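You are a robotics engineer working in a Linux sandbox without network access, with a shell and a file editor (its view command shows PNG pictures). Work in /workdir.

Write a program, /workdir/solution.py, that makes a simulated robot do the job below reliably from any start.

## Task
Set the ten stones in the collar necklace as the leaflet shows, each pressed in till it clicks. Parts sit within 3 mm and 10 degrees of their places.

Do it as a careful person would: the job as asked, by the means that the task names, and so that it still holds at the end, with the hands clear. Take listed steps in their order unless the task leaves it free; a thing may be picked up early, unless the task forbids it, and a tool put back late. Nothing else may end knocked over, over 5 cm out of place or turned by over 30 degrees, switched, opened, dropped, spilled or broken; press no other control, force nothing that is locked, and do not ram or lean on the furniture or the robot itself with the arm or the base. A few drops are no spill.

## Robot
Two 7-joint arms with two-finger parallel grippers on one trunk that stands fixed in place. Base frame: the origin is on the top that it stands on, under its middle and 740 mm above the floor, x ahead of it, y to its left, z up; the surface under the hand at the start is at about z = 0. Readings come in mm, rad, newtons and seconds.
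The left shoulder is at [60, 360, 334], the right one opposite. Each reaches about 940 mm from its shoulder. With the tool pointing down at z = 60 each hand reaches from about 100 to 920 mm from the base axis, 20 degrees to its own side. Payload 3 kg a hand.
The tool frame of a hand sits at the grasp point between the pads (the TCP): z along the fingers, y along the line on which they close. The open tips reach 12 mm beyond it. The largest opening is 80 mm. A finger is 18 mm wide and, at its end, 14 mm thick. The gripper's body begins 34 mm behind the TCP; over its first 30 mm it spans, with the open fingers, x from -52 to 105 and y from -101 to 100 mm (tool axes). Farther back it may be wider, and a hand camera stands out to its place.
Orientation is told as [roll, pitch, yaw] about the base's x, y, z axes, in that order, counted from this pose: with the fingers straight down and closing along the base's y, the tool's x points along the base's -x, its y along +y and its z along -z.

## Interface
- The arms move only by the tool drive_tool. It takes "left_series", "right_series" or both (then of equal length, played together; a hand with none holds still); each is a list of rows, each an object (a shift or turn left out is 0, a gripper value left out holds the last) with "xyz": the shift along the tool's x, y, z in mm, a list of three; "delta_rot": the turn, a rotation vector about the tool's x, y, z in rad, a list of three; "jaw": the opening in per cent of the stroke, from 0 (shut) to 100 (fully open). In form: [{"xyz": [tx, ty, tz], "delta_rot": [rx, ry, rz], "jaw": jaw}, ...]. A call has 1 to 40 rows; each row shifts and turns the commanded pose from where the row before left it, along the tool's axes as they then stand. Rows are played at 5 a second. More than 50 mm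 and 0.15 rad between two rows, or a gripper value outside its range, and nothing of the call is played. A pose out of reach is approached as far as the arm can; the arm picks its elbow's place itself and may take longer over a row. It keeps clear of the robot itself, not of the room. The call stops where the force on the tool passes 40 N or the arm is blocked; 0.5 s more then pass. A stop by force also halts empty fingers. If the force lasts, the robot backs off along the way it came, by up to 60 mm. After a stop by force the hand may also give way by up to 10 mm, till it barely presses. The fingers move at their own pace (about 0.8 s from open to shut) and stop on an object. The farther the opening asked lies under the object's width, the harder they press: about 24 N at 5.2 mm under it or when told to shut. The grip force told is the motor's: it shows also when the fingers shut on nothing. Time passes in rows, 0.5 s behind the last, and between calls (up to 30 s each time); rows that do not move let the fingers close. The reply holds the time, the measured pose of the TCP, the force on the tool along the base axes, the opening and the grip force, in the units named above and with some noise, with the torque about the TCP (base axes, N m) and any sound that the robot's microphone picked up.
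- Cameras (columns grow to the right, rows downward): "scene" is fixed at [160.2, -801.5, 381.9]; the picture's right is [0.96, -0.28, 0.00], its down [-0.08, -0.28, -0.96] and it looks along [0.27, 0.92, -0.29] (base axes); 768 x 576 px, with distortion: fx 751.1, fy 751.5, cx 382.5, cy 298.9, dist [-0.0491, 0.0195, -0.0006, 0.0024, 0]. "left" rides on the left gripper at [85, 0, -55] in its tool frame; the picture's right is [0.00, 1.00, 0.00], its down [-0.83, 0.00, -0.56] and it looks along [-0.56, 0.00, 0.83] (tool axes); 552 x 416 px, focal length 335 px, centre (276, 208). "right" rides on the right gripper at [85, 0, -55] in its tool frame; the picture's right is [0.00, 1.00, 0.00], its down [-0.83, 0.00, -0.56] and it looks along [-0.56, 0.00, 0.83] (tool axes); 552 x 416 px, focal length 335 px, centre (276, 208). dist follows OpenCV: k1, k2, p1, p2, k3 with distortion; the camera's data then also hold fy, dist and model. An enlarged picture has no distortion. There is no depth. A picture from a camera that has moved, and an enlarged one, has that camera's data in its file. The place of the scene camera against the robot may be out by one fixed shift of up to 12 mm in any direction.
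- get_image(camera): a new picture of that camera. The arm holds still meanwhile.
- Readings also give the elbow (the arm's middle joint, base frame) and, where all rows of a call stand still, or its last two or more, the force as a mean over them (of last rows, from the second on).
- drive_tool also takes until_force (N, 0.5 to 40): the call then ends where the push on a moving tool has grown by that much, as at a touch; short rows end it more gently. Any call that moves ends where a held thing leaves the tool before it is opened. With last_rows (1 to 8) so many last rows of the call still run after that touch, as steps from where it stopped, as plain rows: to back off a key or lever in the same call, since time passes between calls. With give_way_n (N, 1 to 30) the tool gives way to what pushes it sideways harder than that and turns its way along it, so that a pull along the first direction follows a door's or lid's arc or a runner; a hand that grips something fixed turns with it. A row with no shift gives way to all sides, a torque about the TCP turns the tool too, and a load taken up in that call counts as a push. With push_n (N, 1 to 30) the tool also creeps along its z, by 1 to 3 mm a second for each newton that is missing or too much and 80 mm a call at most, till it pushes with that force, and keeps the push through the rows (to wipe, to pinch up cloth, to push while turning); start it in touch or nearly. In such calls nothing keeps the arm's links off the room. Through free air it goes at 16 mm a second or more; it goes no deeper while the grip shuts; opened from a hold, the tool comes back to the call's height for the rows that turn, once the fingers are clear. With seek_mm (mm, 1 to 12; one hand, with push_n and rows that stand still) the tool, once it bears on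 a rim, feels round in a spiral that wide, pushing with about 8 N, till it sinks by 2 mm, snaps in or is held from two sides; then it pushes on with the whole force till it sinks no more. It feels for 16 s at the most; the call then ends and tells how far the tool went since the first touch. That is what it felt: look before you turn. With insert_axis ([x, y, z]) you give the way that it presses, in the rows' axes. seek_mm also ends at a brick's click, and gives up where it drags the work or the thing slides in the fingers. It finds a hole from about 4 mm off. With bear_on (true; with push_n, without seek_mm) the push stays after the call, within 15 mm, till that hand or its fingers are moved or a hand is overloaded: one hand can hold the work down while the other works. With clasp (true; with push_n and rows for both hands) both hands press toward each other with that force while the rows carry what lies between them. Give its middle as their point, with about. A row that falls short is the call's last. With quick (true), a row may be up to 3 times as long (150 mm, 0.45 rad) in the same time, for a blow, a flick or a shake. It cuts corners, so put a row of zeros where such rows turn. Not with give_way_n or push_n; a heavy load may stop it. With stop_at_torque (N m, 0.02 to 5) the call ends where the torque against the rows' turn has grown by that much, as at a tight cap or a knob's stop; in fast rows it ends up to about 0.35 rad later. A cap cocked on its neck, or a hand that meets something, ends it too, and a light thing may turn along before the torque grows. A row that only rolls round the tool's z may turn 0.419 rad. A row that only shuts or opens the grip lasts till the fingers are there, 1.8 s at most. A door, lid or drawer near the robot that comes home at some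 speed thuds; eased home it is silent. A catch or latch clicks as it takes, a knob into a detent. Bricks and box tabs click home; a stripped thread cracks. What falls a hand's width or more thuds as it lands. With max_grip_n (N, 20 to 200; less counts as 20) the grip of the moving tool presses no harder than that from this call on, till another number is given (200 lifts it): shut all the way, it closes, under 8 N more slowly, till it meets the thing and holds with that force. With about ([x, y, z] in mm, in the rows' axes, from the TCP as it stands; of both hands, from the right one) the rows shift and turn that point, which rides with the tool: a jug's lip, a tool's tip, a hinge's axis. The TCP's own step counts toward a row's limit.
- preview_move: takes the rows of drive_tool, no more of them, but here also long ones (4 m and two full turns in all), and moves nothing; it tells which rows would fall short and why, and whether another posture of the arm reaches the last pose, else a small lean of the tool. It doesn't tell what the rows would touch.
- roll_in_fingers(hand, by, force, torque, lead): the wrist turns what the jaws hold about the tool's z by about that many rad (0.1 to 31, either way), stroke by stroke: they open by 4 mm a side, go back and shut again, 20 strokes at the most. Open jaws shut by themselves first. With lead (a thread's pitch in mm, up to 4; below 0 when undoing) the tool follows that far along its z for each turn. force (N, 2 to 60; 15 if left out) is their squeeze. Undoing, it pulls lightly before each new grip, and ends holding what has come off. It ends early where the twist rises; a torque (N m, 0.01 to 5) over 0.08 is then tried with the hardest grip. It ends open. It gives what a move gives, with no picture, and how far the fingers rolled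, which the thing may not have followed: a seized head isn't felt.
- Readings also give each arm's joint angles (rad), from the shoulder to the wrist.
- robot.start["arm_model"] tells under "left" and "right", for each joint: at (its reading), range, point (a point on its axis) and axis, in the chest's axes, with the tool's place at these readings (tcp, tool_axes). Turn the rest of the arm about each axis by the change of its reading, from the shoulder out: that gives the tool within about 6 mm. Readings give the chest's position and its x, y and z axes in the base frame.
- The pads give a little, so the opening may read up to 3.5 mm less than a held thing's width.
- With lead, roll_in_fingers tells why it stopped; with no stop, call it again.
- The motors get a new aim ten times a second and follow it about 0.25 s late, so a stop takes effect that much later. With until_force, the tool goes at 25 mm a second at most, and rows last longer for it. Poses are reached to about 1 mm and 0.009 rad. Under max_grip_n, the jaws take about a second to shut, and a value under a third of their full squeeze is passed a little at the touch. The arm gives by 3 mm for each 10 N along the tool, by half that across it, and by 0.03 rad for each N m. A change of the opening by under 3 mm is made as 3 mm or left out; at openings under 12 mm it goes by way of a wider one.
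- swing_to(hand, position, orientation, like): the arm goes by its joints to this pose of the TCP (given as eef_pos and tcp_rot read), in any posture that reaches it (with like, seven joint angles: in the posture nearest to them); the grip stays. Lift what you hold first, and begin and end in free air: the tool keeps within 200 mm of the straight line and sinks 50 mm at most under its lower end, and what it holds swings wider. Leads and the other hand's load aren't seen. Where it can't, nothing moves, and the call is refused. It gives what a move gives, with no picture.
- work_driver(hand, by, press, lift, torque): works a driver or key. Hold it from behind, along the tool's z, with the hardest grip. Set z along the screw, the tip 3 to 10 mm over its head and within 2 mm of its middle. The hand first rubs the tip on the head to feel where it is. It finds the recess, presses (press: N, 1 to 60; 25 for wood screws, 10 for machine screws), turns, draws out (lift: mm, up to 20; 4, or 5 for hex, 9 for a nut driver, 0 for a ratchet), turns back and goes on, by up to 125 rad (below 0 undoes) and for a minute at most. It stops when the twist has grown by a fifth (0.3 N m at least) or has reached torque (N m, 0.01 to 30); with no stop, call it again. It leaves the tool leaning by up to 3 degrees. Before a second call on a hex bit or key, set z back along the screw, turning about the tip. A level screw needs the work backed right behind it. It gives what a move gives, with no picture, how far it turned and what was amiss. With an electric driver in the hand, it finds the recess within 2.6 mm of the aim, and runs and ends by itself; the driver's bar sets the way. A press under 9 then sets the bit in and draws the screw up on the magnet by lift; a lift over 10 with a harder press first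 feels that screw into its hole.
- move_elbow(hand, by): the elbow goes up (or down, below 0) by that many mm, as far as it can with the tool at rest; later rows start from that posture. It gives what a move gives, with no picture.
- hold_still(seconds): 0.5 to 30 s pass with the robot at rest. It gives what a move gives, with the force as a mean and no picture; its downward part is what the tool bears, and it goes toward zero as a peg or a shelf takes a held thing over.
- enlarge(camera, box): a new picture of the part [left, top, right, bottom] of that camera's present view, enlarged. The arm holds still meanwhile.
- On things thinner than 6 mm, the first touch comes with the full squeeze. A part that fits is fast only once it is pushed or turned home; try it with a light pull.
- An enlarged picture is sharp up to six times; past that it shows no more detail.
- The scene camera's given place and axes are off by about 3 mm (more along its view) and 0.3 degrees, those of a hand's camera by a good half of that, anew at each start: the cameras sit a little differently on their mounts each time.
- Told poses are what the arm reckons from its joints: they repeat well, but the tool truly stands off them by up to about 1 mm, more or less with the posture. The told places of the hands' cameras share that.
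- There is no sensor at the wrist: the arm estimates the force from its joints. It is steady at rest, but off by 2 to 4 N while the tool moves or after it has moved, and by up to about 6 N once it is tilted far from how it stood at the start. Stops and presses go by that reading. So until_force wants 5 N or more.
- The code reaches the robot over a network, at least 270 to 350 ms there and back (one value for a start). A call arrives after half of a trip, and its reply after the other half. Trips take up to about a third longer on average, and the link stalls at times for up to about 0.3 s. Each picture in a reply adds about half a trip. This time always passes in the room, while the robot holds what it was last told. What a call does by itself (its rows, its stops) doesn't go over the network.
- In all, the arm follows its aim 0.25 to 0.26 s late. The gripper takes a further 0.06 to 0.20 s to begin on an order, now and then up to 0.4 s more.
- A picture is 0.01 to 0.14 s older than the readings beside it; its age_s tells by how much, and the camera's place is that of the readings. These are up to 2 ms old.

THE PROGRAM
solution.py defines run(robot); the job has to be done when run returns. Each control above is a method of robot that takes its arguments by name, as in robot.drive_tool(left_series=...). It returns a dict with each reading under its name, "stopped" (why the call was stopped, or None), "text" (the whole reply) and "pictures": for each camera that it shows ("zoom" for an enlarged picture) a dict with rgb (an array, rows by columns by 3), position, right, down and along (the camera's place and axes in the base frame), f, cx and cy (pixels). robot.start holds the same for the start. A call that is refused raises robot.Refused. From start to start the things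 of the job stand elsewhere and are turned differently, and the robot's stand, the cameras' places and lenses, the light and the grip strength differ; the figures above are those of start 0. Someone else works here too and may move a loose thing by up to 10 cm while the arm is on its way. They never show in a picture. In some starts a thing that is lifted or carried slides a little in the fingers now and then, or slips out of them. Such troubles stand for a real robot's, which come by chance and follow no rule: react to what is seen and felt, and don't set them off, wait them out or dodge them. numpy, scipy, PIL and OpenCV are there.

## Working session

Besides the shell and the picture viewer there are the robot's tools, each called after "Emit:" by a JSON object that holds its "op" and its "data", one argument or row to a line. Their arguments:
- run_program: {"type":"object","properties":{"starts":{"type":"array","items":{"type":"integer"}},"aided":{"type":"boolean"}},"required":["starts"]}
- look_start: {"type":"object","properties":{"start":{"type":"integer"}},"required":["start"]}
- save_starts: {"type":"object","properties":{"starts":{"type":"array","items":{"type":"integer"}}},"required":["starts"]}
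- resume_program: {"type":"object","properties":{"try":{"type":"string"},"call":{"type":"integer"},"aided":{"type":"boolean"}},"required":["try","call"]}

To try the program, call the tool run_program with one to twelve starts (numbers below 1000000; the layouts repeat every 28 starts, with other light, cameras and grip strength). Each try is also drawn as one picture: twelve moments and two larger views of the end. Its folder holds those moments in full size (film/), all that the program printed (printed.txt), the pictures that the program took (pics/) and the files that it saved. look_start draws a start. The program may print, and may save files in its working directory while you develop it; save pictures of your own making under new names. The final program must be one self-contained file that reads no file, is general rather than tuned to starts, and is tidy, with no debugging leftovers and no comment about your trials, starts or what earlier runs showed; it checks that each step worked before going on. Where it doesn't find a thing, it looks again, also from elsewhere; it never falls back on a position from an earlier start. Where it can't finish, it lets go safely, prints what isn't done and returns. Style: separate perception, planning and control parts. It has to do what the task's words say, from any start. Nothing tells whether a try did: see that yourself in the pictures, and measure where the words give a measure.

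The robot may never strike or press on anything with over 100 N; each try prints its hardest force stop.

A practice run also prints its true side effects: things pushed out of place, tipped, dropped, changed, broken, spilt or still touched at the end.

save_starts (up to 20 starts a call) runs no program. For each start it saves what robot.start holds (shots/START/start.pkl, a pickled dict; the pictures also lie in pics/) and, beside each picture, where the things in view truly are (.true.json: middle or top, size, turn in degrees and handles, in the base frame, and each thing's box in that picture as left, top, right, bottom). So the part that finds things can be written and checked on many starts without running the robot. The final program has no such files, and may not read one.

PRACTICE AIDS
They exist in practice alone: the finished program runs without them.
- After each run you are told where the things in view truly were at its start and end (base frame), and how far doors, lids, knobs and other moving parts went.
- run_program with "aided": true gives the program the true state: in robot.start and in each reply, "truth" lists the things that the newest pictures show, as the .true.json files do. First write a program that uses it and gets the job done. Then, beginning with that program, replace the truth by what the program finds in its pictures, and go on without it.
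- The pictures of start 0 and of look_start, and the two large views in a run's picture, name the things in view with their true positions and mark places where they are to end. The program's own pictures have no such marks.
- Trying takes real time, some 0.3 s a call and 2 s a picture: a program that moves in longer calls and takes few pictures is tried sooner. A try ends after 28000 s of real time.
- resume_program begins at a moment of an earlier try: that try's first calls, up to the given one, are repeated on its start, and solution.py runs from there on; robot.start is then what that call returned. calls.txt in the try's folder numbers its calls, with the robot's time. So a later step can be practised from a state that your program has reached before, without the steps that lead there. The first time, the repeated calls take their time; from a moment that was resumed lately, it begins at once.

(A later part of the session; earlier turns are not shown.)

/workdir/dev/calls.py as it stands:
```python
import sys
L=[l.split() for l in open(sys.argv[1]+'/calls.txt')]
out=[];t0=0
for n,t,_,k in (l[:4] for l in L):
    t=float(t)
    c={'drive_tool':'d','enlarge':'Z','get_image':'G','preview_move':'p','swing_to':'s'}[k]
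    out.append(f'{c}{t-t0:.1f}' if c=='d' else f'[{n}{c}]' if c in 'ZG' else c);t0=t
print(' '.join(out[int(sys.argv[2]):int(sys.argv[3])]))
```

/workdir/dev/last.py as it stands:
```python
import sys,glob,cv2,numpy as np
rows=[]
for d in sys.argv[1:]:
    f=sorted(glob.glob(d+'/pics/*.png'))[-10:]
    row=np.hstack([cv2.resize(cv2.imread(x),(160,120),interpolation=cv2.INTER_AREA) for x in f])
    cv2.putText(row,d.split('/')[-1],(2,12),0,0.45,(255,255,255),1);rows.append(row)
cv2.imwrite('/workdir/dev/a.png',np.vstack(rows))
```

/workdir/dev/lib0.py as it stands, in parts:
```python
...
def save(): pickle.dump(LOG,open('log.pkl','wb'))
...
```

View /workdir/dev/a.png

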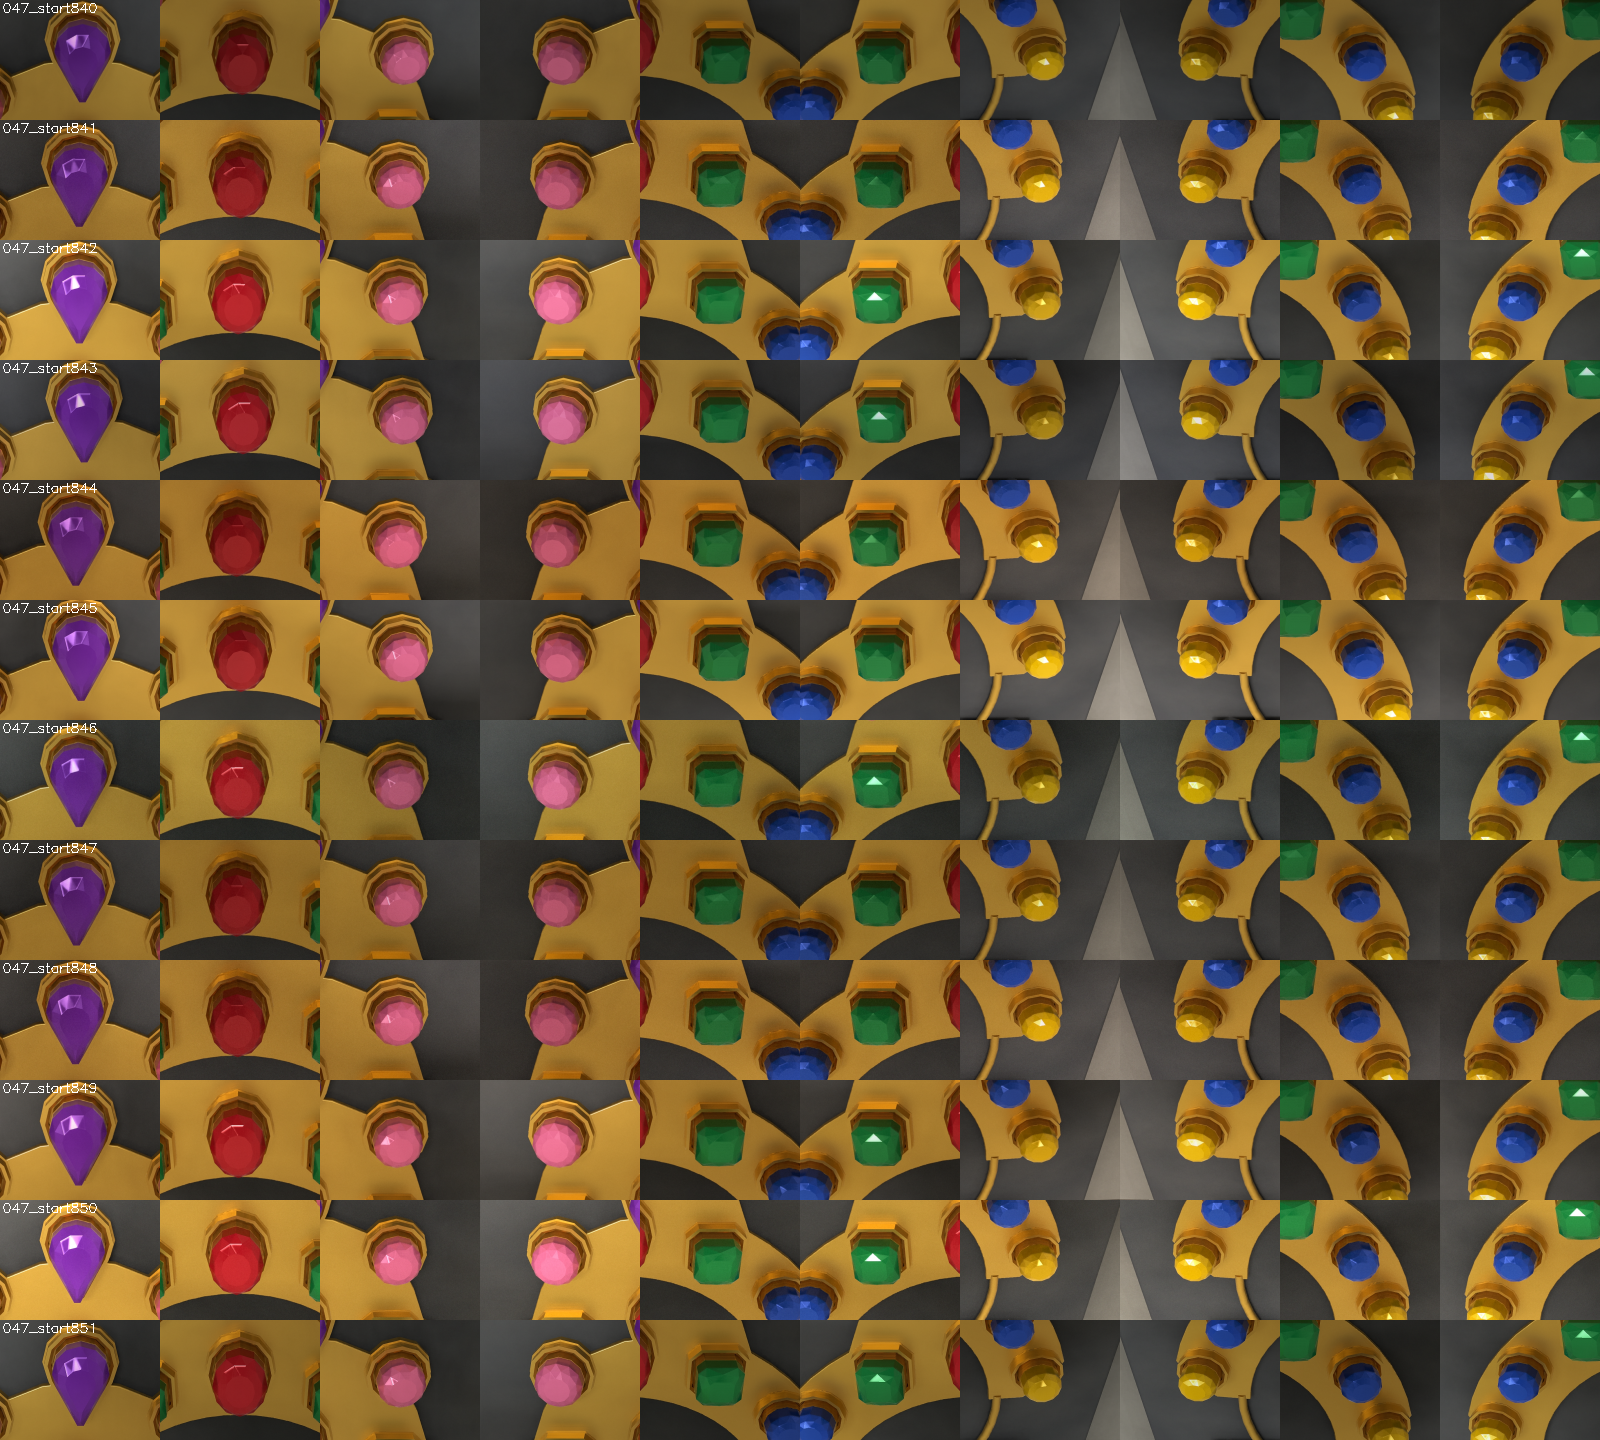

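Emit:
{"op": "run_program", "data": {
  "starts": [852,853,854,855,856,857,858,859]
}}

```text
start 852: the program ran to its end; ended at 559 s after 464 calls; force stops 0; side effects: none; picture: runs/048_start852/film.png
truly, at the start (base frame, mm): oval stone middle [401.0, -233.0, 8.0], turned 24.0 degrees; pear stone middle [199.0, 70.0, 8.0], turned 163.0 degrees; square stone middle [337.0, 251.0, 8.0], turned -66.0 degrees; round stone middle [333.0, -203.0, 8.0], turned 2.0 degrees; round stone middle [282.0, 200.0, 8.0], turned -16.0 degrees; round stone middle [196.0, -46.0, 8.0], turned 65.0 degrees; square stone middle [499.0, -76.0, 8.0], turned -13.0 degrees; round stone middle [225.0, 236.0, 8.0], turned 125.0 degrees; round stone middle [445.0, -209.0, 8.0], turned -160.0 degrees; round stone middle [455.0, 170.0, 8.0], turned -62.0 degrees; leaflet middle [646.0, -27.0, 133.0], turned -94.0 degrees; sealed paste carton middle [690.0, 410.0, 45.0], turned -86.0 degrees
truly, at the end (base frame, mm): oval stone middle [307.0, 10.0, 31.0], turned -90.0 degrees; pear stone middle [261.0, 10.0, 31.0], turned -90.0 degrees; square stone middle [315.0, 47.0, 31.0], turned 0.0 degrees; round stone middle [337.0, -56.0, 31.0], turned 0.0 degrees; round stone middle [368.0, 94.0, 31.0], turned -90.0 degrees; round stone middle [277.0, 46.0, 31.0], turned 30.0 degrees; square stone middle [315.0, -27.0, 31.0], turned 0.0 degrees; round stone middle [337.0, 77.0, 31.0], turned 60.0 degrees; round stone middle [368.0, -74.0, 31.0], turned -180.0 degrees; round stone middle [277.0, -26.0, 31.0], turned -60.0 degrees; sealed paste carton middle [690.0, 410.0, 45.0], turned -86.0 degrees
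right blue stone: the right hand stopped in row 11 (right hand): the held thing left the tool; the commanded pose is now the measured one
All ten stones are set.

start 853: the program ran to its end; ended at 537 s after 406 calls; force stops 0; side effects: none; picture: runs/048_start853/film.png
truly, at the start (base frame, mm): oval stone middle [173.0, -61.0, 8.0], turned -142.0 degrees; pear stone middle [142.0, 56.0, 8.0], turned 65.0 degrees; square stone middle [228.0, 116.0, 8.0], turned -154.0 degrees; round stone middle [377.0, -338.0, 8.0], turned 103.0 degrees; round stone middle [400.0, 284.0, 8.0], turned -31.0 degrees; round stone middle [350.0, -271.0, 8.0], turned 103.0 degrees; square stone middle [540.0, -319.0, 8.0], turned -122.0 degrees; round stone middle [410.0, 134.0, 8.0], turned 136.0 degrees; round stone middle [203.0, -238.0, 8.0], turned -14.0 degrees; round stone middle [517.0, 66.0, 8.0], turned -115.0 degrees; sealed paste carton middle [690.0, 360.0, 45.0], turned -86.0 degrees; leaflet middle [667.0, 39.0, 133.0], turned -90.0 degrees
truly, at the end (base frame, mm): oval stone middle [307.0, -40.0, 31.0], turned 90.0 degrees; pear stone middle [262.0, -40.0, 31.0], turned -89.0 degrees; square stone middle [315.0, -3.0, 31.0], turned -180.0 degrees; round stone middle [337.0, -106.0, 31.0], turned 61.0 degrees; round stone middle [368.0, 44.0, 31.0], turned -30.0 degrees; round stone middle [277.0, -76.0, 31.0], turned 90.0 degrees; square stone middle [315.0, -77.0, 31.0], turned 0.0 degrees; round stone middle [337.0, 27.0, 31.0], turned -120.0 degrees; round stone middle [368.0, -124.0, 31.0], turned 60.0 degrees; round stone middle [277.0, -4.0, 31.0], turned -121.0 degrees; sealed paste carton middle [690.0, 360.0, 45.0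], turned -86.0 degrees
All ten stones are set.

start 854: the program ran to its end; ended at 578 s after 458 calls; force stops 0; side effects: none; picture: runs/048_start854/film.png
truly, at the start (base frame, mm): oval stone middle [291.0, -114.0, 8.0], turned -6.0 degrees; pear stone middle [120.0, 44.0, 8.0], turned -54.0 degrees; square stone middle [358.0, 378.0, 8.0], turned -9.0 degrees; round stone middle [264.0, -171.0, 8.0], turned 51.0 degrees; round stone middle [330.0, 231.0, 8.0], turned 170.0 degrees; round stone middle [301.0, -224.0, 8.0], turned -153.0 degrees; square stone middle [204.0, -118.0, 8.0], turned 129.0 degrees; round stone middle [179.0, 297.0, 8.0], turned -43.0 degrees; round stone middle [368.0, -190.0, 8.0], turned 92.0 degrees; round stone middle [221.0, 230.0, 8.0], turned -46.0 degrees; leaflet middle [589.0, 6.0, 133.0], turned -95.0 degrees; sealed paste carton middle [640.0, 460.0, 45.0], turned -86.0 degrees
truly, at the end (base frame, mm): oval stone middle [257.0, 60.0, 31.0], turned -90.0 degrees; pear stone middle [211.0, 60.0, 31.0], turned -90.0 degrees; square stone middle [265.0, 23.0, 31.0], turned -90.0 degrees; round stone middle [287.0, -6.0, 31.0], turned 121.0 degrees; round stone middle [318.0, 144.0, 31.0], turned 180.0 degrees; round stone middle [227.0, 24.0, 31.0], turned -90.0 degrees; square stone middle [265.0, 97.0, 31.0], turned -89.0 degrees; round stone middle [287.0, 126.0, 31.0], turned 0.0 degrees; round stone middle [318.0, -24.0, 31.0], turned 60.0 degrees; round stone middle [227.0, 96.0, 31.0], turned -90.0 degrees; sealed paste carton middle [640.0, 460.0, 45.0], turned -86.0 degrees
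left pink stone: the stone cannot be set as it sits in the fingers
All ten stones are set.

start 855: the program ran to its end; ended at 562 s after 446 calls; force stops 0; side effects: none; picture: runs/048_start855/film.png
truly, at the start (base frame, mm): oval stone middle [109.0, 35.0, 8.0], turned -31.0 degrees; pear stone middle [254.0, 266.0, 8.0], turned 81.0 degrees; square stone middle [289.0, 218.0, 8.0], turned -55.0 degrees; round stone middle [310.0, -80.0, 8.0], turned -91.0 degrees; round stone middle [131.0, -44.0, 8.0], turned -18.0 degrees; round stone middle [289.0, -169.0, 8.0], turned -60.0 degrees; square stone middle [335.0, -193.0, 8.0], turned -55.0 degrees; round stone middle [189.0, 299.0, 8.0], turned -40.0 degrees; round stone middle [143.0, -159.0, 8.0], turned 121.0 degrees; round stone middle [107.0, 80.0, 8.0], turned 3.0 degrees; leaflet middle [606.0, -18.0, 133.0], turned -90.0 degrees; sealed paste carton middle [640.0, 460.0, 45.0], turned -86.0 degrees
truly, at the end (base frame, mm): oval stone middle [257.0, 60.0, 31.0], turned -90.0 degrees; pear stone middle [211.0, 60.0, 31.0], turned -90.0 degrees; square stone middle [265.0, 97.0, 31.0], turned -90.0 degrees; round stone middle [287.0, -6.0, 31.0], turned 179.0 degrees; round stone middle [318.0, 144.0, 31.0], turned -90.0 degrees; round stone middle [227.0, 24.0, 31.0], turned -90.0 degrees; square stone middle [265.0, 23.0, 31.0], turned 0.0 degrees; round stone middle [287.0, 126.0, 31.0], turned -60.0 degrees; round stone middle [318.0, -24.0, 31.0], turned -180.0 degrees; round stone middle [227.0, 96.0, 31.0], turned -60.0 degrees; sealed paste carton middle [640.0, 460.0, 45.0], turned -86.0 degrees
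middle purple stone: the stone is no longer where it was
All ten stones are set.

start 856: the program ran to its end; ended at 541 s after 456 calls; force stops 0; side effects: none; picture: runs/048_start856/film.png
truly, at the start (base frame, mm): oval stone middle [409.0, -249.0, 8.0], turned 151.0 degrees; pear stone middle [514.0, 68.0, 8.0], turned 119.0 degrees; square stone middle [169.0, 88.0, 8.0], turned 126.0 degrees; round stone middle [394.0, -146.0, 8.0], turned 122.0 degrees; round stone middle [225.0, 236.0, 8.0], turned -176.0 degrees; round stone middle [515.0, -177.0, 8.0], turned 104.0 degrees; square stone middle [195.0, -60.0, 8.0], turned -99.0 degrees; round stone middle [237.0, 338.0, 8.0], turned 19.0 degrees; round stone middle [342.0, -134.0, 8.0], turned -27.0 degrees; round stone middle [198.0, 173.0, 8.0], turned 64.0 degrees; leaflet middle [651.0, 136.0, 133.0], turned -88.0 degrees; sealed paste carton middle [690.0, 460.0, 45.0], turned -86.0 degrees
truly, at the end (base frame, mm): oval stone middle [307.0, 60.0, 31.0], turned 90.0 degrees; pear stone middle [261.0, 60.0, 31.0], turned -90.0 degrees; square stone middle [315.0, 97.0, 31.0], turned 90.0 degrees; round stone middle [337.0, -6.0, 31.0], turned 90.0 degrees; round stone middle [368.0, 144.0, 31.0], turned 120.0 degrees; round stone middle [277.0, 24.0, 31.0], turned 121.0 degrees; square stone middle [315.0, 23.0, 31.0], turned -90.0 degrees; round stone middle [337.0, 126.0, 31.0], turned -90.0 degrees; round stone middle [368.0, -24.0, 31.0], turned -60.0 degrees; round stone middle [277.0, 96.0, 31.0], turned 0.0 degrees; sealed paste carton middle [690.0, 460.0, 45.0], turned -86.0 degrees; leaflet middle [651.0, 136.0, 133.0], turned -88.0 degrees
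left pink stone: the right hand stopped in row 3 (right hand): the held thing left the tool; the commanded pose is now the measured one
left pink stone: the left hand stopped in row 6 (left hand): the held thing left the tool; the commanded pose is now the measured one
All ten stones are set.

start 857: the program ran to its end; ended at 531 s after 426 calls; force stops 0; side effects: none; picture: runs/048_start857/film.png
truly, at the start (base frame, mm): oval stone middle [430.0, -341.0, 8.0], turned -25.0 degrees; pear stone middle [340.0, 233.0, 8.0], turned -131.0 degrees; square stone middle [275.0, 128.0, 8.0], turned -58.0 degrees; round stone middle [447.0, -251.0, 8.0], turned 27.0 degrees; round stone middle [182.0, 32.0, 8.0], turned -70.0 degrees; round stone middle [493.0, -210.0, 8.0], turned 151.0 degrees; square stone middle [356.0, -273.0, 8.0], turned 139.0 degrees; round stone middle [503.0, 62.0, 8.0], turned 98.0 degrees; round stone middle [505.0, 8.0, 8.0], turned 150.0 degrees; round stone middle [500.0, 125.0, 8.0], turned 128.0 degrees; leaflet middle [646.0, -108.0, 133.0], turned -91.0 degrees; sealed paste carton middle [690.0, 360.0, 45.0], turned -86.0 degrees
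truly, at the end (base frame, mm): oval stone middle [307.0, -40.0, 31.0], turned -90.0 degrees; pear stone middle [262.0, -40.0, 31.0], turned -90.0 degrees; square stone middle [315.0, -3.0, 31.0], turned -89.0 degrees; round stone middle [337.0, -106.0, 31.0], turned 0.0 degrees; round stone middle [368.0, -124.0, 31.0], turned -30.0 degrees; round stone middle [277.0, -76.0, 31.0], turned -180.0 degrees; square stone middle [315.0, -77.0, 31.0], turned 180.0 degrees; round stone middle [337.0, 27.0, 31.0], turned 90.0 degrees; round stone middle [368.0, 44.0, 31.0], turned 120.0 degrees; round stone middle [277.0, -4.0, 31.0], turned 120.0 degrees; sealed paste carton middle [690.0, 360.0, 45.0], turned -86.0 degrees; leaflet middle [646.0, -108.0, 133.0], turned -91.0 degrees
All ten stones are set.

start 858: the program ran to its end; ended at 625 s after 493 calls; force stops 0; side effects: none; picture: runs/048_start858/film.png
truly, at the start (base frame, mm): oval stone middle [202.0, -275.0, 8.0], turned 73.0 degrees; pear stone middle [353.0, 269.0, 8.0], turned -14.0 degrees; square stone middle [178.0, 205.0, 8.0], turned 38.0 degrees; round stone middle [281.0, -111.0, 8.0], turned 93.0 degrees; round stone middle [322.0, 331.0, 8.0], turned 0.0 degrees; round stone middle [67.0, -53.0, 8.0], turned 56.0 degrees; square stone middle [414.0, -123.0, 8.0], turned -38.0 degrees; round stone middle [181.0, 342.0, 8.0], turned 128.0 degrees; round stone middle [458.0, -70.0, 8.0], turned -112.0 degrees; round stone middle [292.0, 254.0, 8.0], turned -132.0 degrees; leaflet middle [610.0, 31.0, 133.0], turned -88.0 degrees; sealed paste carton middle [640.0, 460.0, 45.0], turned -86.0 degrees
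truly, at the end (base frame, mm): oval stone middle [257.0, 60.0, 31.0], turned -90.0 degrees; pear stone middle [211.0, 60.0, 31.0], turned -90.0 degrees; square stone middle [265.0, 97.0, 31.0], turned 0.0 degrees; round stone middle [287.0, 126.0, 31.0], turned 60.0 degrees; round stone middle [318.0, 144.0, 31.0], turned -60.0 degrees; round stone middle [227.0, 24.0, 31.0], turned 30.0 degrees; square stone middle [265.0, 23.0, 31.0], turned 0.0 degrees; round stone middle [287.0, -6.0, 31.0], turned 60.0 degrees; round stone middle [318.0, -24.0, 31.0], turned -90.0 degrees; round stone middle [227.0, 96.0, 31.0], turned 150.0 degrees; sealed paste carton middle [640.0, 460.0, 45.0], turned -86.0 degrees
right blue stone: the stone needs another grip
All ten stones are set.

start 859: the program ran to its end; ended at 513 s after 399 calls; force stops 0; side effects: none; picture: runs/048_start859/film.png
truly, at the start (base frame, mm): oval stone middle [215.0, -164.0, 8.0], turned 173.0 degrees; pear stone middle [392.0, 208.0, 8.0], turned 164.0 degrees; square stone middle [315.0, 319.0, 8.0], turned -137.0 degrees; round stone middle [309.0, -149.0, 8.0], turned 53.0 degrees; round stone middle [332.0, 176.0, 8.0], turned 36.0 degrees; round stone middle [209.0, -224.0, 8.0], turned -1.0 degrees; square stone middle [441.0, -258.0, 8.0], turned -8.0 degrees; round stone middle [201.0, 128.0, 8.0], turned -14.0 degrees; round stone middle [489.0, -275.0, 8.0], turned -84.0 degrees; round stone middle [518.0, 77.0, 8.0], turned -27.0 degrees; leaflet middle [658.0, 21.0, 133.0], turned -92.0 degrees; sealed paste carton middle [690.0, 410.0, 45.0], turned -86.0 degrees
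truly, at the end (base frame, mm): oval stone middle [307.0, 10.0, 31.0], turned -90.0 degrees; pear stone middle [261.0, 10.0, 31.0], turned -90.0 degrees; square stone middle [315.0, 47.0, 31.0], turned -180.0 degrees; round stone middle [337.0, -56.0, 31.0], turned -30.0 degrees; round stone middle [368.0, 94.0, 31.0], turned 60.0 degrees; round stone middle [277.0, -26.0, 31.0], turned 60.0 degrees; square stone middle [315.0, -27.0, 31.0], turned -90.0 degrees; round stone middle [337.0, 77.0, 31.0], turned -120.0 degrees; round stone middle [368.0, -74.0, 31.0], turned -60.0 degrees; round stone middle [277.0, 46.0, 31.0], turned -28.0 degrees; sealed paste carton middle [690.0, 410.0, 45.0], turned -86.0 degrees
All ten stones are set.
```

Emit:
{"op": "run_program", "data": {
  "starts": [860,861,862,863,864,865,866,867]
}}

```text
start 860: the program ran to its end; ended at 554 s after 440 calls; force stops 0; side effects: none; picture: runs/049_start860/film.png
truly, at the start (base frame, mm): oval stone middle [319.0, -182.0, 8.0], turned -49.0 degrees; pear stone middle [396.0, 158.0, 8.0], turned -172.0 degrees; square stone middle [272.0, 191.0, 8.0], turned -157.0 degrees; round stone middle [187.0, -11.0, 8.0], turned -8.0 degrees; round stone middle [301.0, 302.0, 8.0], turned -78.0 degrees; round stone middle [517.0, -105.0, 8.0], turned 130.0 degrees; square stone middle [408.0, -334.0, 8.0], turned 174.0 degrees; round stone middle [278.0, 136.0, 8.0], turned 43.0 degrees; round stone middle [304.0, -302.0, 8.0], turned 74.0 degrees; round stone middle [519.0, 125.0, 8.0], turned 77.0 degrees; leaflet middle [659.0, -95.0, 133.0], turned -92.0 degrees; sealed paste carton middle [690.0, 360.0, 45.0], turned -86.0 degrees
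truly, at the end (base frame, mm): oval stone middle [307.0, -40.0, 31.0], turned -90.0 degrees; pear stone middle [262.0, -40.0, 31.0], turned -90.0 degrees; square stone middle [315.0, -3.0, 31.0], turned 180.0 degrees; round stone middle [337.0, -106.0, 31.0], turned 61.0 degrees; round stone middle [368.0, 44.0, 31.0], turned -150.0 degrees; round stone middle [277.0, -4.0, 31.0], turned 150.0 degrees; square stone middle [315.0, -77.0, 31.0], turned 90.0 degrees; round stone middle [337.0, 27.0, 31.0], turned 120.0 degrees; round stone middle [368.0, -124.0, 31.0], turned 120.0 degrees; round stone middle [277.0, -76.0, 31.0], turned 60.0 degrees; sealed paste carton middle [690.0, 360.0, 45.0], turned -86.0 degrees; leaflet middle [659.0, -95.0, 133.0], turned -92.0 degrees
right green stone: the right hand stopped in row 11 (right hand): the held thing left the tool; the commanded pose is now the measured one
right yellow stone: the left hand did not get to its place
All ten stones are set.

start 861: the program ran to its end; ended at 522 s after 440 calls; force stops 0; side effects: none; picture: runs/049_start861/film.png
truly, at the start (base frame, mm): oval stone middle [428.0, -192.0, 8.0], turned 136.0 degrees; pear stone middle [154.0, 250.0, 8.0], turned 86.0 degrees; square stone middle [362.0, 214.0, 8.0], turned -21.0 degrees; round stone middle [327.0, -123.0, 8.0], turned -179.0 degrees; round stone middle [424.0, 237.0, 8.0], turned 98.0 degrees; round stone middle [253.0, -131.0, 8.0], turned -5.0 degrees; square stone middle [323.0, -177.0, 8.0], turned -52.0 degrees; round stone middle [243.0, 218.0, 8.0], turned -165.0 degrees; round stone middle [203.0, -215.0, 8.0], turned -134.0 degrees; round stone middle [363.0, 273.0, 8.0], turned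 46.0 degrees; leaflet middle [652.0, -15.0, 133.0], turned -86.0 degrees; sealed paste carton middle [690.0, 460.0, 45.0], turned -86.0 degrees
truly, at the end (base frame, mm): oval stone middle [307.0, 60.0, 31.0], turned 90.0 degrees; pear stone middle [261.0, 60.0, 31.0], turned -90.0 degrees; square stone middle [315.0, 97.0, 31.0], turned 90.0 degrees; round stone middle [337.0, -6.0, 31.0], turned 120.0 degrees; round stone middle [368.0, 144.0, 31.0], turned 119.0 degrees; round stone middle [277.0, 24.0, 31.0], turned -60.0 degrees; square stone middle [315.0, 23.0, 31.0], turned 0.0 degrees; round stone middle [337.0, 127.0, 31.0], turned 120.0 degrees; round stone middle [368.0, -24.0, 31.0], turned -60.0 degrees; round stone middle [277.0, 96.0, 31.0], turned 60.0 degrees; sealed paste carton middle [690.0, 460.0, 45.0], turned -86.0 degrees
All ten stones are set.

start 862: the program ran to its end; ended at 835 s after 639 calls; force stops 0; side effects: none; picture: runs/049_start862/film.png
truly, at the start (base frame, mm): oval stone middle [336.0, -229.0, 8.0], turned -6.0 degrees; pear stone middle [384.0, 223.0, 8.0], turned -12.0 degrees; square stone middle [180.0, 37.0, 8.0], turned -25.0 degrees; round stone middle [161.0, -194.0, 8.0], turned 34.0 degrees; round stone middle [527.0, 202.0, 8.0], turned 74.0 degrees; round stone middle [522.0, -27.0, 8.0], turned -10.0 degrees; square stone middle [157.0, -42.0, 8.0], turned -147.0 degrees; round stone middle [116.0, 208.0, 8.0], turned -84.0 degrees; round stone middle [367.0, -95.0, 8.0], turned 92.0 degrees; round stone middle [455.0, 213.0, 8.0], turned 40.0 degrees; leaflet middle [652.0, -6.0, 133.0], turned -90.0 degrees; sealed paste carton middle [690.0, 460.0, 45.0], turned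 -86.0 degrees
truly, at the end (base frame, mm): oval stone middle [307.0, 60.0, 31.0], turned -90.0 degrees; pear stone middle [261.0, 60.0, 31.0], turned -90.0 degrees; square stone middle [315.0, 97.0, 31.0], turned 90.0 degrees; round stone middle [337.0, -6.0, 31.0], turned 120.0 degrees; round stone middle [368.0, 144.0, 31.0], turned 60.0 degrees; round stone middle [277.0, 24.0, 31.0], turned 0.0 degrees; square stone middle [315.0, 23.0, 31.0], turned -90.0 degrees; round stone middle [337.0, 126.0, 31.0], turned -90.0 degrees; round stone middle [368.0, -24.0, 31.0], turned 60.0 degrees; round stone middle [277.0, 96.0, 31.0], turned 90.0 degrees; sealed paste carton middle [690.0, 460.0, 45.0], turned -86.0 degrees
middle purple stone: the left hand stopped in row 6 (left hand): the held thing left the tool; the commanded pose is now the measured one
middle red stone: the right hand stopped in row 4 (right hand): the held thing left the tool; the commanded pose is now the measured one
middle red stone: the stone needs another grip
All ten stones are set.

start 863: the program ran to its end; ended at 495 s after 413 calls; force stops 0; side effects: none; picture: runs/049_start863/film.png
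truly, at the start (base frame, mm): oval stone middle [274.0, -210.0, 8.0], turned 149.0 degrees; pear stone middle [446.0, 147.0, 8.0], turned 88.0 degrees; square stone middle [402.0, 138.0, 8.0], turned 172.0 degrees; round stone middle [202.0, -278.0, 8.0], turned -35.0 degrees; round stone middle [243.0, 317.0, 8.0], turned -138.0 degrees; round stone middle [289.0, -282.0, 8.0], turned 144.0 degrees; square stone middle [369.0, -272.0, 8.0], turned 98.0 degrees; round stone middle [493.0, 284.0, 8.0], turned -104.0 degrees; round stone middle [468.0, -275.0, 8.0], turned -176.0 degrees; round stone middle [353.0, 203.0, 8.0], turned -131.0 degrees; leaflet middle [622.0, 31.0, 133.0], turned -97.0 degrees; sealed paste carton middle [690.0, 360.0, 45.0], turned -86.0 degrees
truly, at the end (base frame, mm): oval stone middle [307.0, -40.0, 31.0], turned -90.0 degrees; pear stone middle [261.0, -40.0, 31.0], turned -90.0 degrees; square stone middle [315.0, -3.0, 31.0], turned -90.0 degrees; round stone middle [337.0, -106.0, 31.0], turned -60.0 degrees; round stone middle [368.0, 44.0, 31.0], turned 120.0 degrees; round stone middle [277.0, -76.0, 31.0], turned -150.0 degrees; square stone middle [315.0, -77.0, 31.0], turned 180.0 degrees; round stone middle [337.0, 26.0, 31.0], turned -91.0 degrees; round stone middle [368.0, -124.0, 31.0], turned -150.0 degrees; round stone middle [277.0, -4.0, 31.0], turned -120.0 degrees; sealed paste carton middle [690.0, 360.0, 45.0], turned -86.0 degrees
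All ten stones are set.

start 864: the program ran to its end; ended at 588 s after 453 calls; force stops 0; side effects: none; picture: runs/049_start864/film.png
truly, at the start (base frame, mm): oval stone middle [304.0, -204.0, 8.0], turned -127.0 degrees; pear stone middle [113.0, 202.0, 8.0], turned -174.0 degrees; square stone middle [142.0, 77.0, 8.0], turned 177.0 degrees; round stone middle [332.0, -144.0, 8.0], turned -12.0 degrees; round stone middle [435.0, 270.0, 8.0], turned 177.0 degrees; round stone middle [96.0, 67.0, 8.0], turned 42.0 degrees; square stone middle [445.0, 101.0, 8.0], turned -85.0 degrees; round stone middle [124.0, 155.0, 8.0], turned 160.0 degrees; round stone middle [227.0, -130.0, 8.0], turned -37.0 degrees; round stone middle [262.0, 286.0, 8.0], turned -46.0 degrees; leaflet middle [587.0, 23.0, 133.0], turned -85.0 degrees; sealed paste carton middle [640.0, 460.0, 45.0], turned -86.0 degrees
truly, at the end (base frame, mm): oval stone middle [257.0, 60.0, 31.0], turned -89.0 degrees; pear stone middle [211.0, 60.0, 31.0], turned -86.0 degrees; square stone middle [265.0, 97.0, 31.0], turned 90.0 degrees; round stone middle [287.0, -6.0, 31.0], turned -90.0 degrees; round stone middle [318.0, 144.0, 31.0], turned 149.0 degrees; round stone middle [227.0, 96.0, 31.0], turned -120.0 degrees; square stone middle [265.0, 23.0, 31.0], turned -90.0 degrees; round stone middle [287.0, 126.0, 31.0], turned 90.0 degrees; round stone middle [318.0, -24.0, 31.0], turned 31.0 degrees; round stone middle [227.0, 24.0, 31.0], turned -120.0 degrees; sealed paste carton middle [640.0, 460.0, 45.0], turned -86.0 degrees
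All ten stones are set.

start 865: the program ran to its end; ended at 543 s after 438 calls; force stops 0; side effects: none; picture: runs/049_start865/film.png
truly, at the start (base frame, mm): oval stone middle [491.0, -53.0, 8.0], turned -99.0 degrees; pear stone middle [532.0, 118.0, 8.0], turned 165.0 degrees; square stone middle [348.0, 379.0, 8.0], turned -46.0 degrees; round stone middle [369.0, -126.0, 8.0], turned -133.0 degrees; round stone middle [523.0, 291.0, 8.0], turned 142.0 degrees; round stone middle [449.0, -255.0, 8.0], turned -85.0 degrees; round stone middle [348.0, 297.0, 8.0], turned 68.0 degrees; round stone middle [406.0, -76.0, 8.0], turned 120.0 degrees; round stone middle [226.0, 256.0, 8.0], turned -96.0 degrees; leaflet middle [663.0, 114.0, 133.0], turned -90.0 degrees; sealed paste carton middle [690.0, 510.0, 45.0], turned -86.0 degrees
truly, at the end (base frame, mm): oval stone middle [307.0, 110.0, 31.0], turned -90.0 degrees; pear stone middle [261.0, 110.0, 31.0], turned -90.0 degrees; square stone middle [315.0, 73.0, 31.0], turned -180.0 degrees; round stone middle [337.0, 44.0, 31.0], turned 150.0 degrees; round stone middle [368.0, 194.0, 31.0], turned 119.0 degrees; round stone middle [277.0, 74.0, 31.0], turned -90.0 degrees; square stone middle [315.0, 147.0, 31.0], turned 0.0 degrees; round stone middle [337.0, 176.0, 31.0], turned 121.0 degrees; round stone middle [368.0, 26.0, 31.0], turned 91.0 degrees; round stone middle [277.0, 146.0, 31.0], turned -180.0 degrees; sealed paste carton middle [690.0, 510.0, 45.0], turned -86.0 degrees; leaflet middle [663.0, 114.0, 133.0], turned -90.0 degrees
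left green stone: the stone has shifted in the fingers
All ten stones are set.

start 866: the program ran to its end; ended at 514 s after 412 calls; force stops 0; side effects: none; picture: runs/049_start866/film.png
truly, at the start (base frame, mm): oval stone middle [287.0, -220.0, 8.0], turned -42.0 degrees; pear stone middle [158.0, 97.0, 8.0], turned 143.0 degrees; square stone middle [324.0, -106.0, 8.0], turned -95.0 degrees; round stone middle [380.0, -123.0, 8.0], turned -9.0 degrees; round stone middle [305.0, 246.0, 8.0], turned 164.0 degrees; round stone middle [300.0, -175.0, 8.0], turned 23.0 degrees; square stone middle [353.0, -229.0, 8.0], turned 94.0 degrees; round stone middle [181.0, 148.0, 8.0], turned -14.0 degrees; round stone middle [172.0, 53.0, 8.0], turned -130.0 degrees; round stone middle [379.0, 225.0, 8.0], turned -56.0 degrees; leaflet middle [623.0, -9.0, 133.0], turned -96.0 degrees; sealed paste carton middle [690.0, 460.0, 45.0], turned -86.0 degrees; end loop middle [425.0, -556.0, 16.0], turned -90.0 degrees
truly, at the end (base frame, mm): oval stone middle [307.0, 60.0, 31.0], turned 90.0 degrees; pear stone middle [261.0, 60.0, 31.0], turned -91.0 degrees; square stone middle [315.0, 97.0, 31.0], turned -90.0 degrees; round stone middle [337.0, -6.0, 31.0], turned -90.0 degrees; round stone middle [368.0, 144.0, 31.0], turned 90.0 degrees; round stone middle [277.0, 24.0, 31.0], turned 0.0 degrees; square stone middle [315.0, 23.0, 31.0], turned 0.0 degrees; round stone middle [337.0, 127.0, 31.0], turned -90.0 degrees; round stone middle [368.0, -24.0, 31.0], turned -60.0 degrees; round stone middle [277.0, 96.0, 31.0], turned -29.0 degrees; sealed paste carton middle [690.0, 460.0, 45.0], turned -86.0 degrees
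left blue stone: the stone is no longer where it was
All ten stones are set.

start 867: the program ran to its end; ended at 599 s after 481 calls; force stops 0; side effects: none; picture: runs/049_start867/film.png
truly, at the start (base frame, mm): oval stone middle [297.0, -245.0, 8.0], turned 24.0 degrees; pear stone middle [257.0, 281.0, 8.0], turned -90.0 degrees; square stone middle [209.0, 141.0, 8.0], turned 137.0 degrees; round stone middle [206.0, -247.0, 8.0], turned 147.0 degrees; round stone middle [322.0, 259.0, 8.0], turned 49.0 degrees; round stone middle [518.0, -173.0, 8.0], turned 78.0 degrees; square stone middle [366.0, -238.0, 8.0], turned -19.0 degrees; round stone middle [400.0, 111.0, 8.0], turned -80.0 degrees; round stone middle [374.0, -313.0, 8.0], turned -139.0 degrees; round stone middle [358.0, 179.0, 8.0], turned -25.0 degrees; leaflet middle [652.0, -24.0, 133.0], turned -87.0 degrees; sealed paste carton middle [690.0, 360.0, 45.0], turned -86.0 degrees
truly, at the end (base frame, mm): oval stone middle [307.0, -40.0, 31.0], turned 90.0 degrees; pear stone middle [261.0, -40.0, 31.0], turned -90.0 degrees; square stone middle [315.0, -3.0, 31.0], turned 90.0 degrees; round stone middle [337.0, -106.0, 31.0], turned -120.0 degrees; round stone middle [368.0, 44.0, 31.0], turned 29.0 degrees; round stone middle [277.0, -76.0, 31.0], turned 89.0 degrees; square stone middle [315.0, -77.0, 31.0], turned 180.0 degrees; round stone middle [337.0, 26.0, 31.0], turned 0.0 degrees; round stone middle [368.0, -124.0, 31.0], turned -150.0 degrees; round stone middle [277.0, -4.0, 31.0], turned -91.0 degrees; sealed paste carton middle [690.0, 360.0, 45.0], turned -86.0 degrees
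left pink stone: the stone is no longer where it was
right green stone: the right hand stopped in row 11 (right hand): the held thing left the tool; the commanded pose is now the measured one
left yellow stone: the right hand stopped in row 14 (right hand): the held thing left the tool; the commanded pose is now the measured one
All ten stones are set.
```

```bash
cd /workdir; python3 dev/last.py runs/048_start* runs/049_start*; python3 - <<'EOF'
from PIL import Image
i=Image.open('/workdir/dev/a.png'); print(i.size); i.resize((i.width*3//4,i.height*3//4)).save('/workdir/dev/b.png')
EOF
python3 - <<'EOF'
for r in ['047_start849','049_start860']:
    L=[l.split() for l in open(f'/workdir/runs/{r}/calls.txt')]
    for i in range(3,len(L)-1):
        k=[l[3] for l in L[i-2:i+2]]
        if k[:3]==['drive_tool','drive_tool','swing_to'] and k[3]!='swing_to': print(r,L[i][0],[round(float(L[j][1])-float(L[j-1][1]),1) for j in range(i-3,i+2)],[l[3][0] for l in L[i-4:i+3]])
EOF
```

```text
(1600, 1920)
047_start849 43 [0.3, 2.1, 1.8, 1.6, 1.8] ['s', 'p', 'd', 'd', 's', 'd', 'p']
047_start849 98 [0.6, 2.4, 1.8, 1.6, 0.3] ['e', 'p', 'd', 'd', 's', 'p', 'd']
047_start849 296 [1.5, 2.0, 1.6, 1.6, 0.3] ['s', 's', 'd', 'd', 's', 'p', 'd']
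049_start860 46 [0.4, 1.9, 2.0, 1.6, 2.2] ['s', 'p', 'd', 'd', 's', 'd', 'p']
049_start860 104 [0.6, 1.7, 1.9, 1.6, 0.3] ['e', 'p', 'd', 'd', 's', 'p', 'd']
049_start860 339 [0.4, 5.6, 1.9, 1.1, 0.5] ['d', 'p', 'd', 'd', 's', 'p', 'd']
```

View /workdir/dev/b.png

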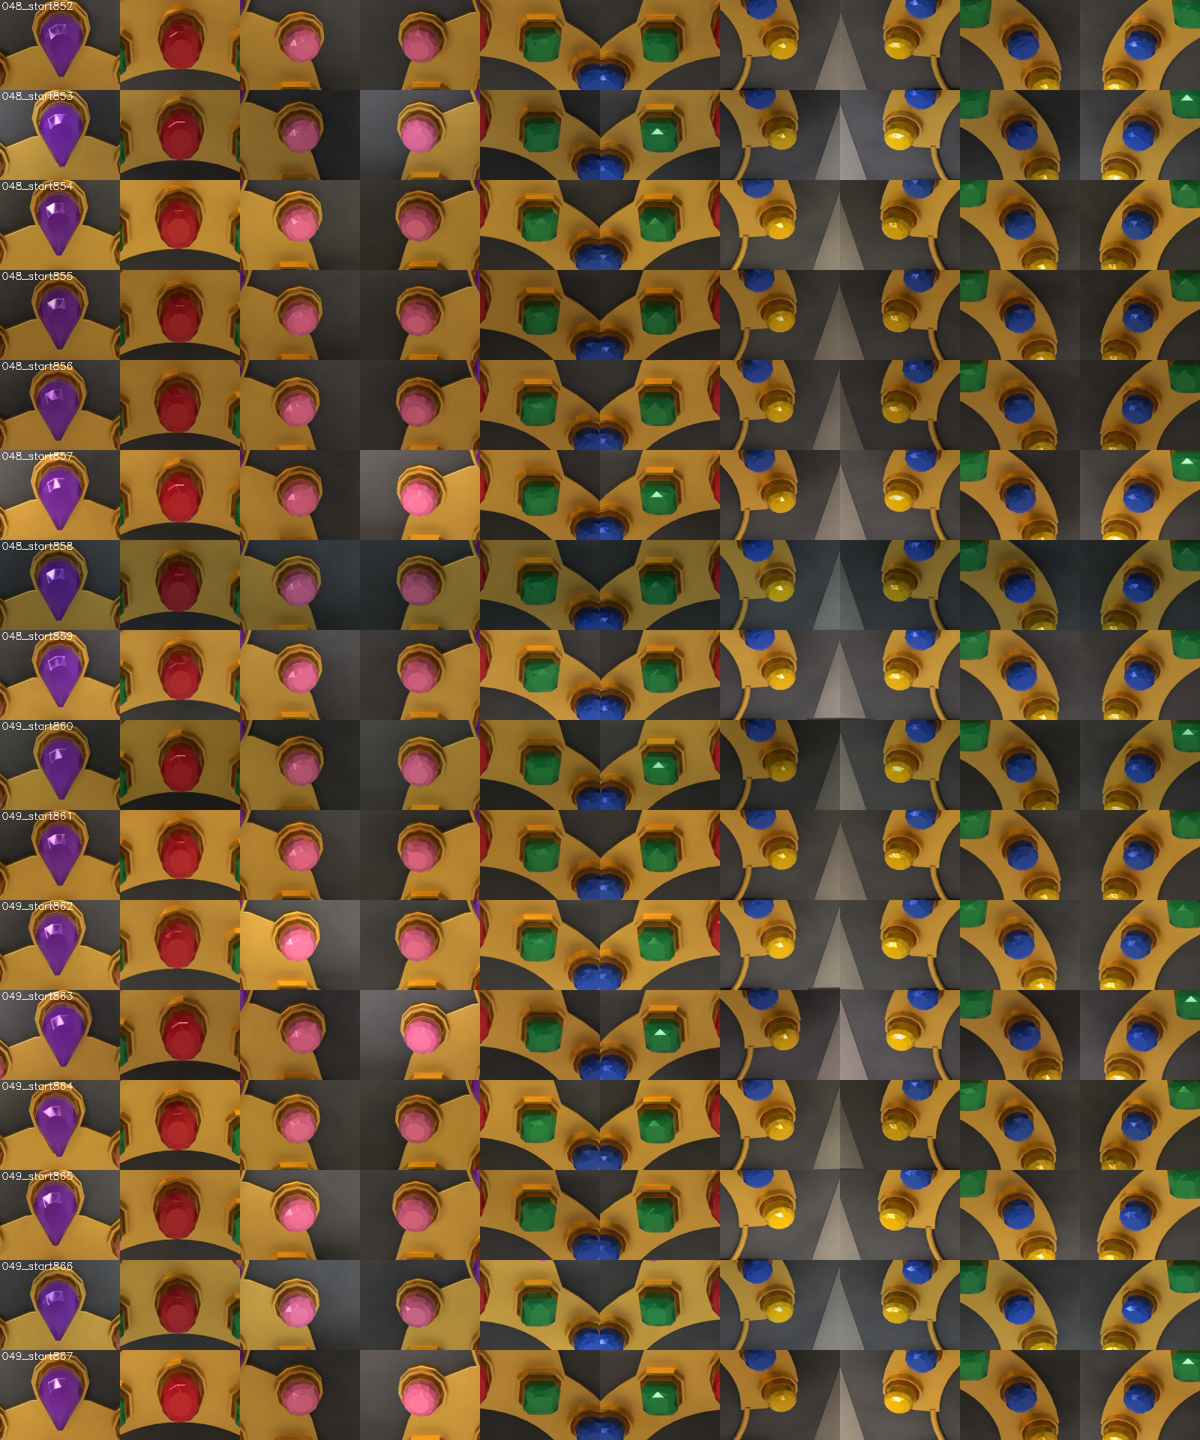

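```bash
cd /workdir; cat > solution.py <<'EOF'
def run(robot):
    print("\n".join(l for l in robot.start.get('text','').splitlines() if not any(k in l for k in ('chest','torque','elbow','allow')))[:1200])
EOF
python3 dev/calls.py runs/047_start849 226 300; sed -n 401,410p runs/047_start846/calls.txt | tr '\n' ';'
```

```text
d1.9 p d4.2 d2.1 d1.6 d1.0 d1.9 d1.4 p d1.4 s s s p d2.1 d1.8 s s d1.8 p d3.4 d1.8 s s s p d1.0 [254Z] [255Z] p d1.4 [258Z] p d3.6 [261Z] p d5.0 [264Z] p d2.2 s s d2.0 d1.3 p d4.5 [273Z] [274G] p d1.1 d2.2 d2.1 [279Z] d2.0 p d3.4 d2.0 d1.6 d1.0 d1.9 d1.4 p d1.1 p d2.0 s s d2.0 d1.6 s p d3.6 [299Z] [300Z]
401 482.1 s enlarge;402 482.6 s enlarge;403 483.7 s drive_tool;404 484.8 s drive_tool;405 485.8 s drive_tool;406 487.6 s drive_tool;407 489.5 s drive_tool;408 490.9 s drive_tool;409 492.7 s drive_tool;410 495.0 s drive_tool;
```

Emit:
{"op": "resume_program", "data": {
  "try": "049_start860",
  "call": 337
}}

```text
start 860: the program ran to its end; ended at 430 s after 0 calls; force stops 0; side effects: none; picture: runs/050_start860/film.png
truly, at the start (base frame, mm): oval stone middle [319.0, -182.0, 8.0], turned -49.0 degrees; pear stone middle [396.0, 158.0, 8.0], turned -172.0 degrees; square stone middle [272.0, 191.0, 8.0], turned -157.0 degrees; round stone middle [187.0, -11.0, 8.0], turned -8.0 degrees; round stone middle [301.0, 302.0, 8.0], turned -78.0 degrees; round stone middle [517.0, -105.0, 8.0], turned 130.0 degrees; square stone middle [408.0, -334.0, 8.0], turned 174.0 degrees; round stone middle [278.0, 136.0, 8.0], turned 43.0 degrees; round stone middle [304.0, -302.0, 8.0], turned 74.0 degrees; round stone middle [519.0, 125.0, 8.0], turned 77.0 degrees; leaflet middle [659.0, -95.0, 133.0], turned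 -92.0 degrees; sealed paste carton middle [690.0, 360.0, 45.0], turned -86.0 degrees
truly, at the end (base frame, mm): oval stone middle [307.0, -40.0, 31.0], turned -90.0 degrees; pear stone middle [262.0, -40.0, 31.0], turned -90.0 degrees; square stone middle [315.0, -3.0, 31.0], turned 180.0 degrees; round stone middle [187.0, -11.0, 8.0], turned -8.0 degrees; round stone middle [277.0, -4.0, 31.0], turned 150.0 degrees; square stone middle [315.0, -77.0, 31.0], turned 90.0 degrees; round stone middle [278.0, 136.0, 8.0], turned 43.0 degrees; round stone middle [277.0, -76.0, 31.0], turned 60.0 degrees; flat bead middle [300.0, -620.0, 5.0], turned 90.0 degrees; faceted bead middle [355.0, -650.0, 8.0], turned 90.0 degrees; end loop middle [425.0, -656.0, 16.0], turned -90.0 degrees; leaflet middle [659.0, -95.0, 133.0], turned -92.0 degrees; charm bar middle [425.0, -730.0, 49.0], turned -100.0 degrees
t: 430.0
left_eef_pos: [303.8, -301.9, 42.2]
left_tcp_rot: [-0.002, 0.004, -1.592]
left_ft_force: [0.7, 1.1, -0.1]
left_finger_gap: 30.1
left_finger_force: 0.1
left_joint angles: [0.993, 0.901, 0.272, 1.504, -0.305, 0.782, -0.206]
right_eef_pos: [541.1, -360.2, 420.0]
right_tcp_rot: [0.002, 0.002, -0.002]
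right_ft_force: [0.6, -1.5, 0.9]
right_finger_gap: 22.4
right_finger_force: 0.0
right_joint angles: [0.234, -0.257, -0.211, 2.117, -0.054, 1.276, 0.047]
head pan, tilt: [0.026, 1.105]
```

Emit:
{"op": "resume_program", "data": {
  "try": "047_start846",
  "call": 408
}}

```text
start 846: the program ran to its end; ended at 491 s after 0 calls; force stops 1, the hardest at 40 N; side effects: co stone7 is still touched; picture: runs/051_start846/film.png
truly, at the start (base frame, mm): oval stone middle [509.0, -198.0, 8.0], turned 106.0 degrees; pear stone middle [202.0, -99.0, 8.0], turned -131.0 degrees; square stone middle [199.0, -29.0, 8.0], turned 65.0 degrees; round stone middle [127.0, -197.0, 8.0], turned -12.0 degrees; round stone middle [224.0, 156.0, 8.0], turned -122.0 degrees; round stone middle [312.0, -190.0, 8.0], turned -76.0 degrees; square stone middle [328.0, -323.0, 8.0], turned 94.0 degrees; round stone middle [370.0, 320.0, 8.0], turned 74.0 degrees; round stone middle [168.0, 19.0, 8.0], turned -141.0 degrees; round stone middle [125.0, 141.0, 8.0], turned 76.0 degrees; leaflet middle [649.0, -25.0, 133.0], turned -92.0 degrees; sealed paste carton middle [690.0, 360.0, 45.0], turned -86.0 degrees; flat bead middle [300.0, -620.0, 5.0], turned 90.0 degrees
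truly, at the end (base frame, mm): oval stone middle [307.0, -40.0, 31.0], turned 90.0 degrees; pear stone middle [262.0, -40.0, 31.0], turned -90.0 degrees; square stone middle [315.0, -3.0, 31.0], turned 90.0 degrees; round stone middle [127.0, -197.0, 8.0], turned -12.0 degrees; round stone middle [277.0, -4.0, 31.0], turned -120.0 degrees; square stone middle [315.0, -77.0, 31.0], turned 90.0 degrees; round stone middle [368.0, -124.0, 31.0], turned -90.0 degrees; round stone middle [277.0, -76.0, 31.0], turned 0.0 degrees; leaflet middle [649.0, -25.0, 133.0], turned -92.0 degrees
t: 490.9
left_eef_pos: [336.7, 26.3, 44.0]
left_tcp_rot: [-0.003, 0.003, 0.262]
left_ft_force: [-6.3, 5.8, 23.3]
left_finger_gap: 15.4
left_finger_force: 30.3
left_joint angles: [0.878, 0.326, 0.002, 2.59, 0.019, 0.223, 1.124]
right_eef_pos: [539.8, -360.1, 420.6]
right_tcp_rot: [0.0, 0.003, 0.0]
right_ft_force: [-0.6, 0.5, 0.7]
right_finger_gap: 22.4
right_finger_force: 0.0
right_joint angles: [0.188, -0.257, -0.169, 2.119, -0.044, 1.279, 0.037]
heard: snap
stops so far: 1, the hardest at 40 N
```

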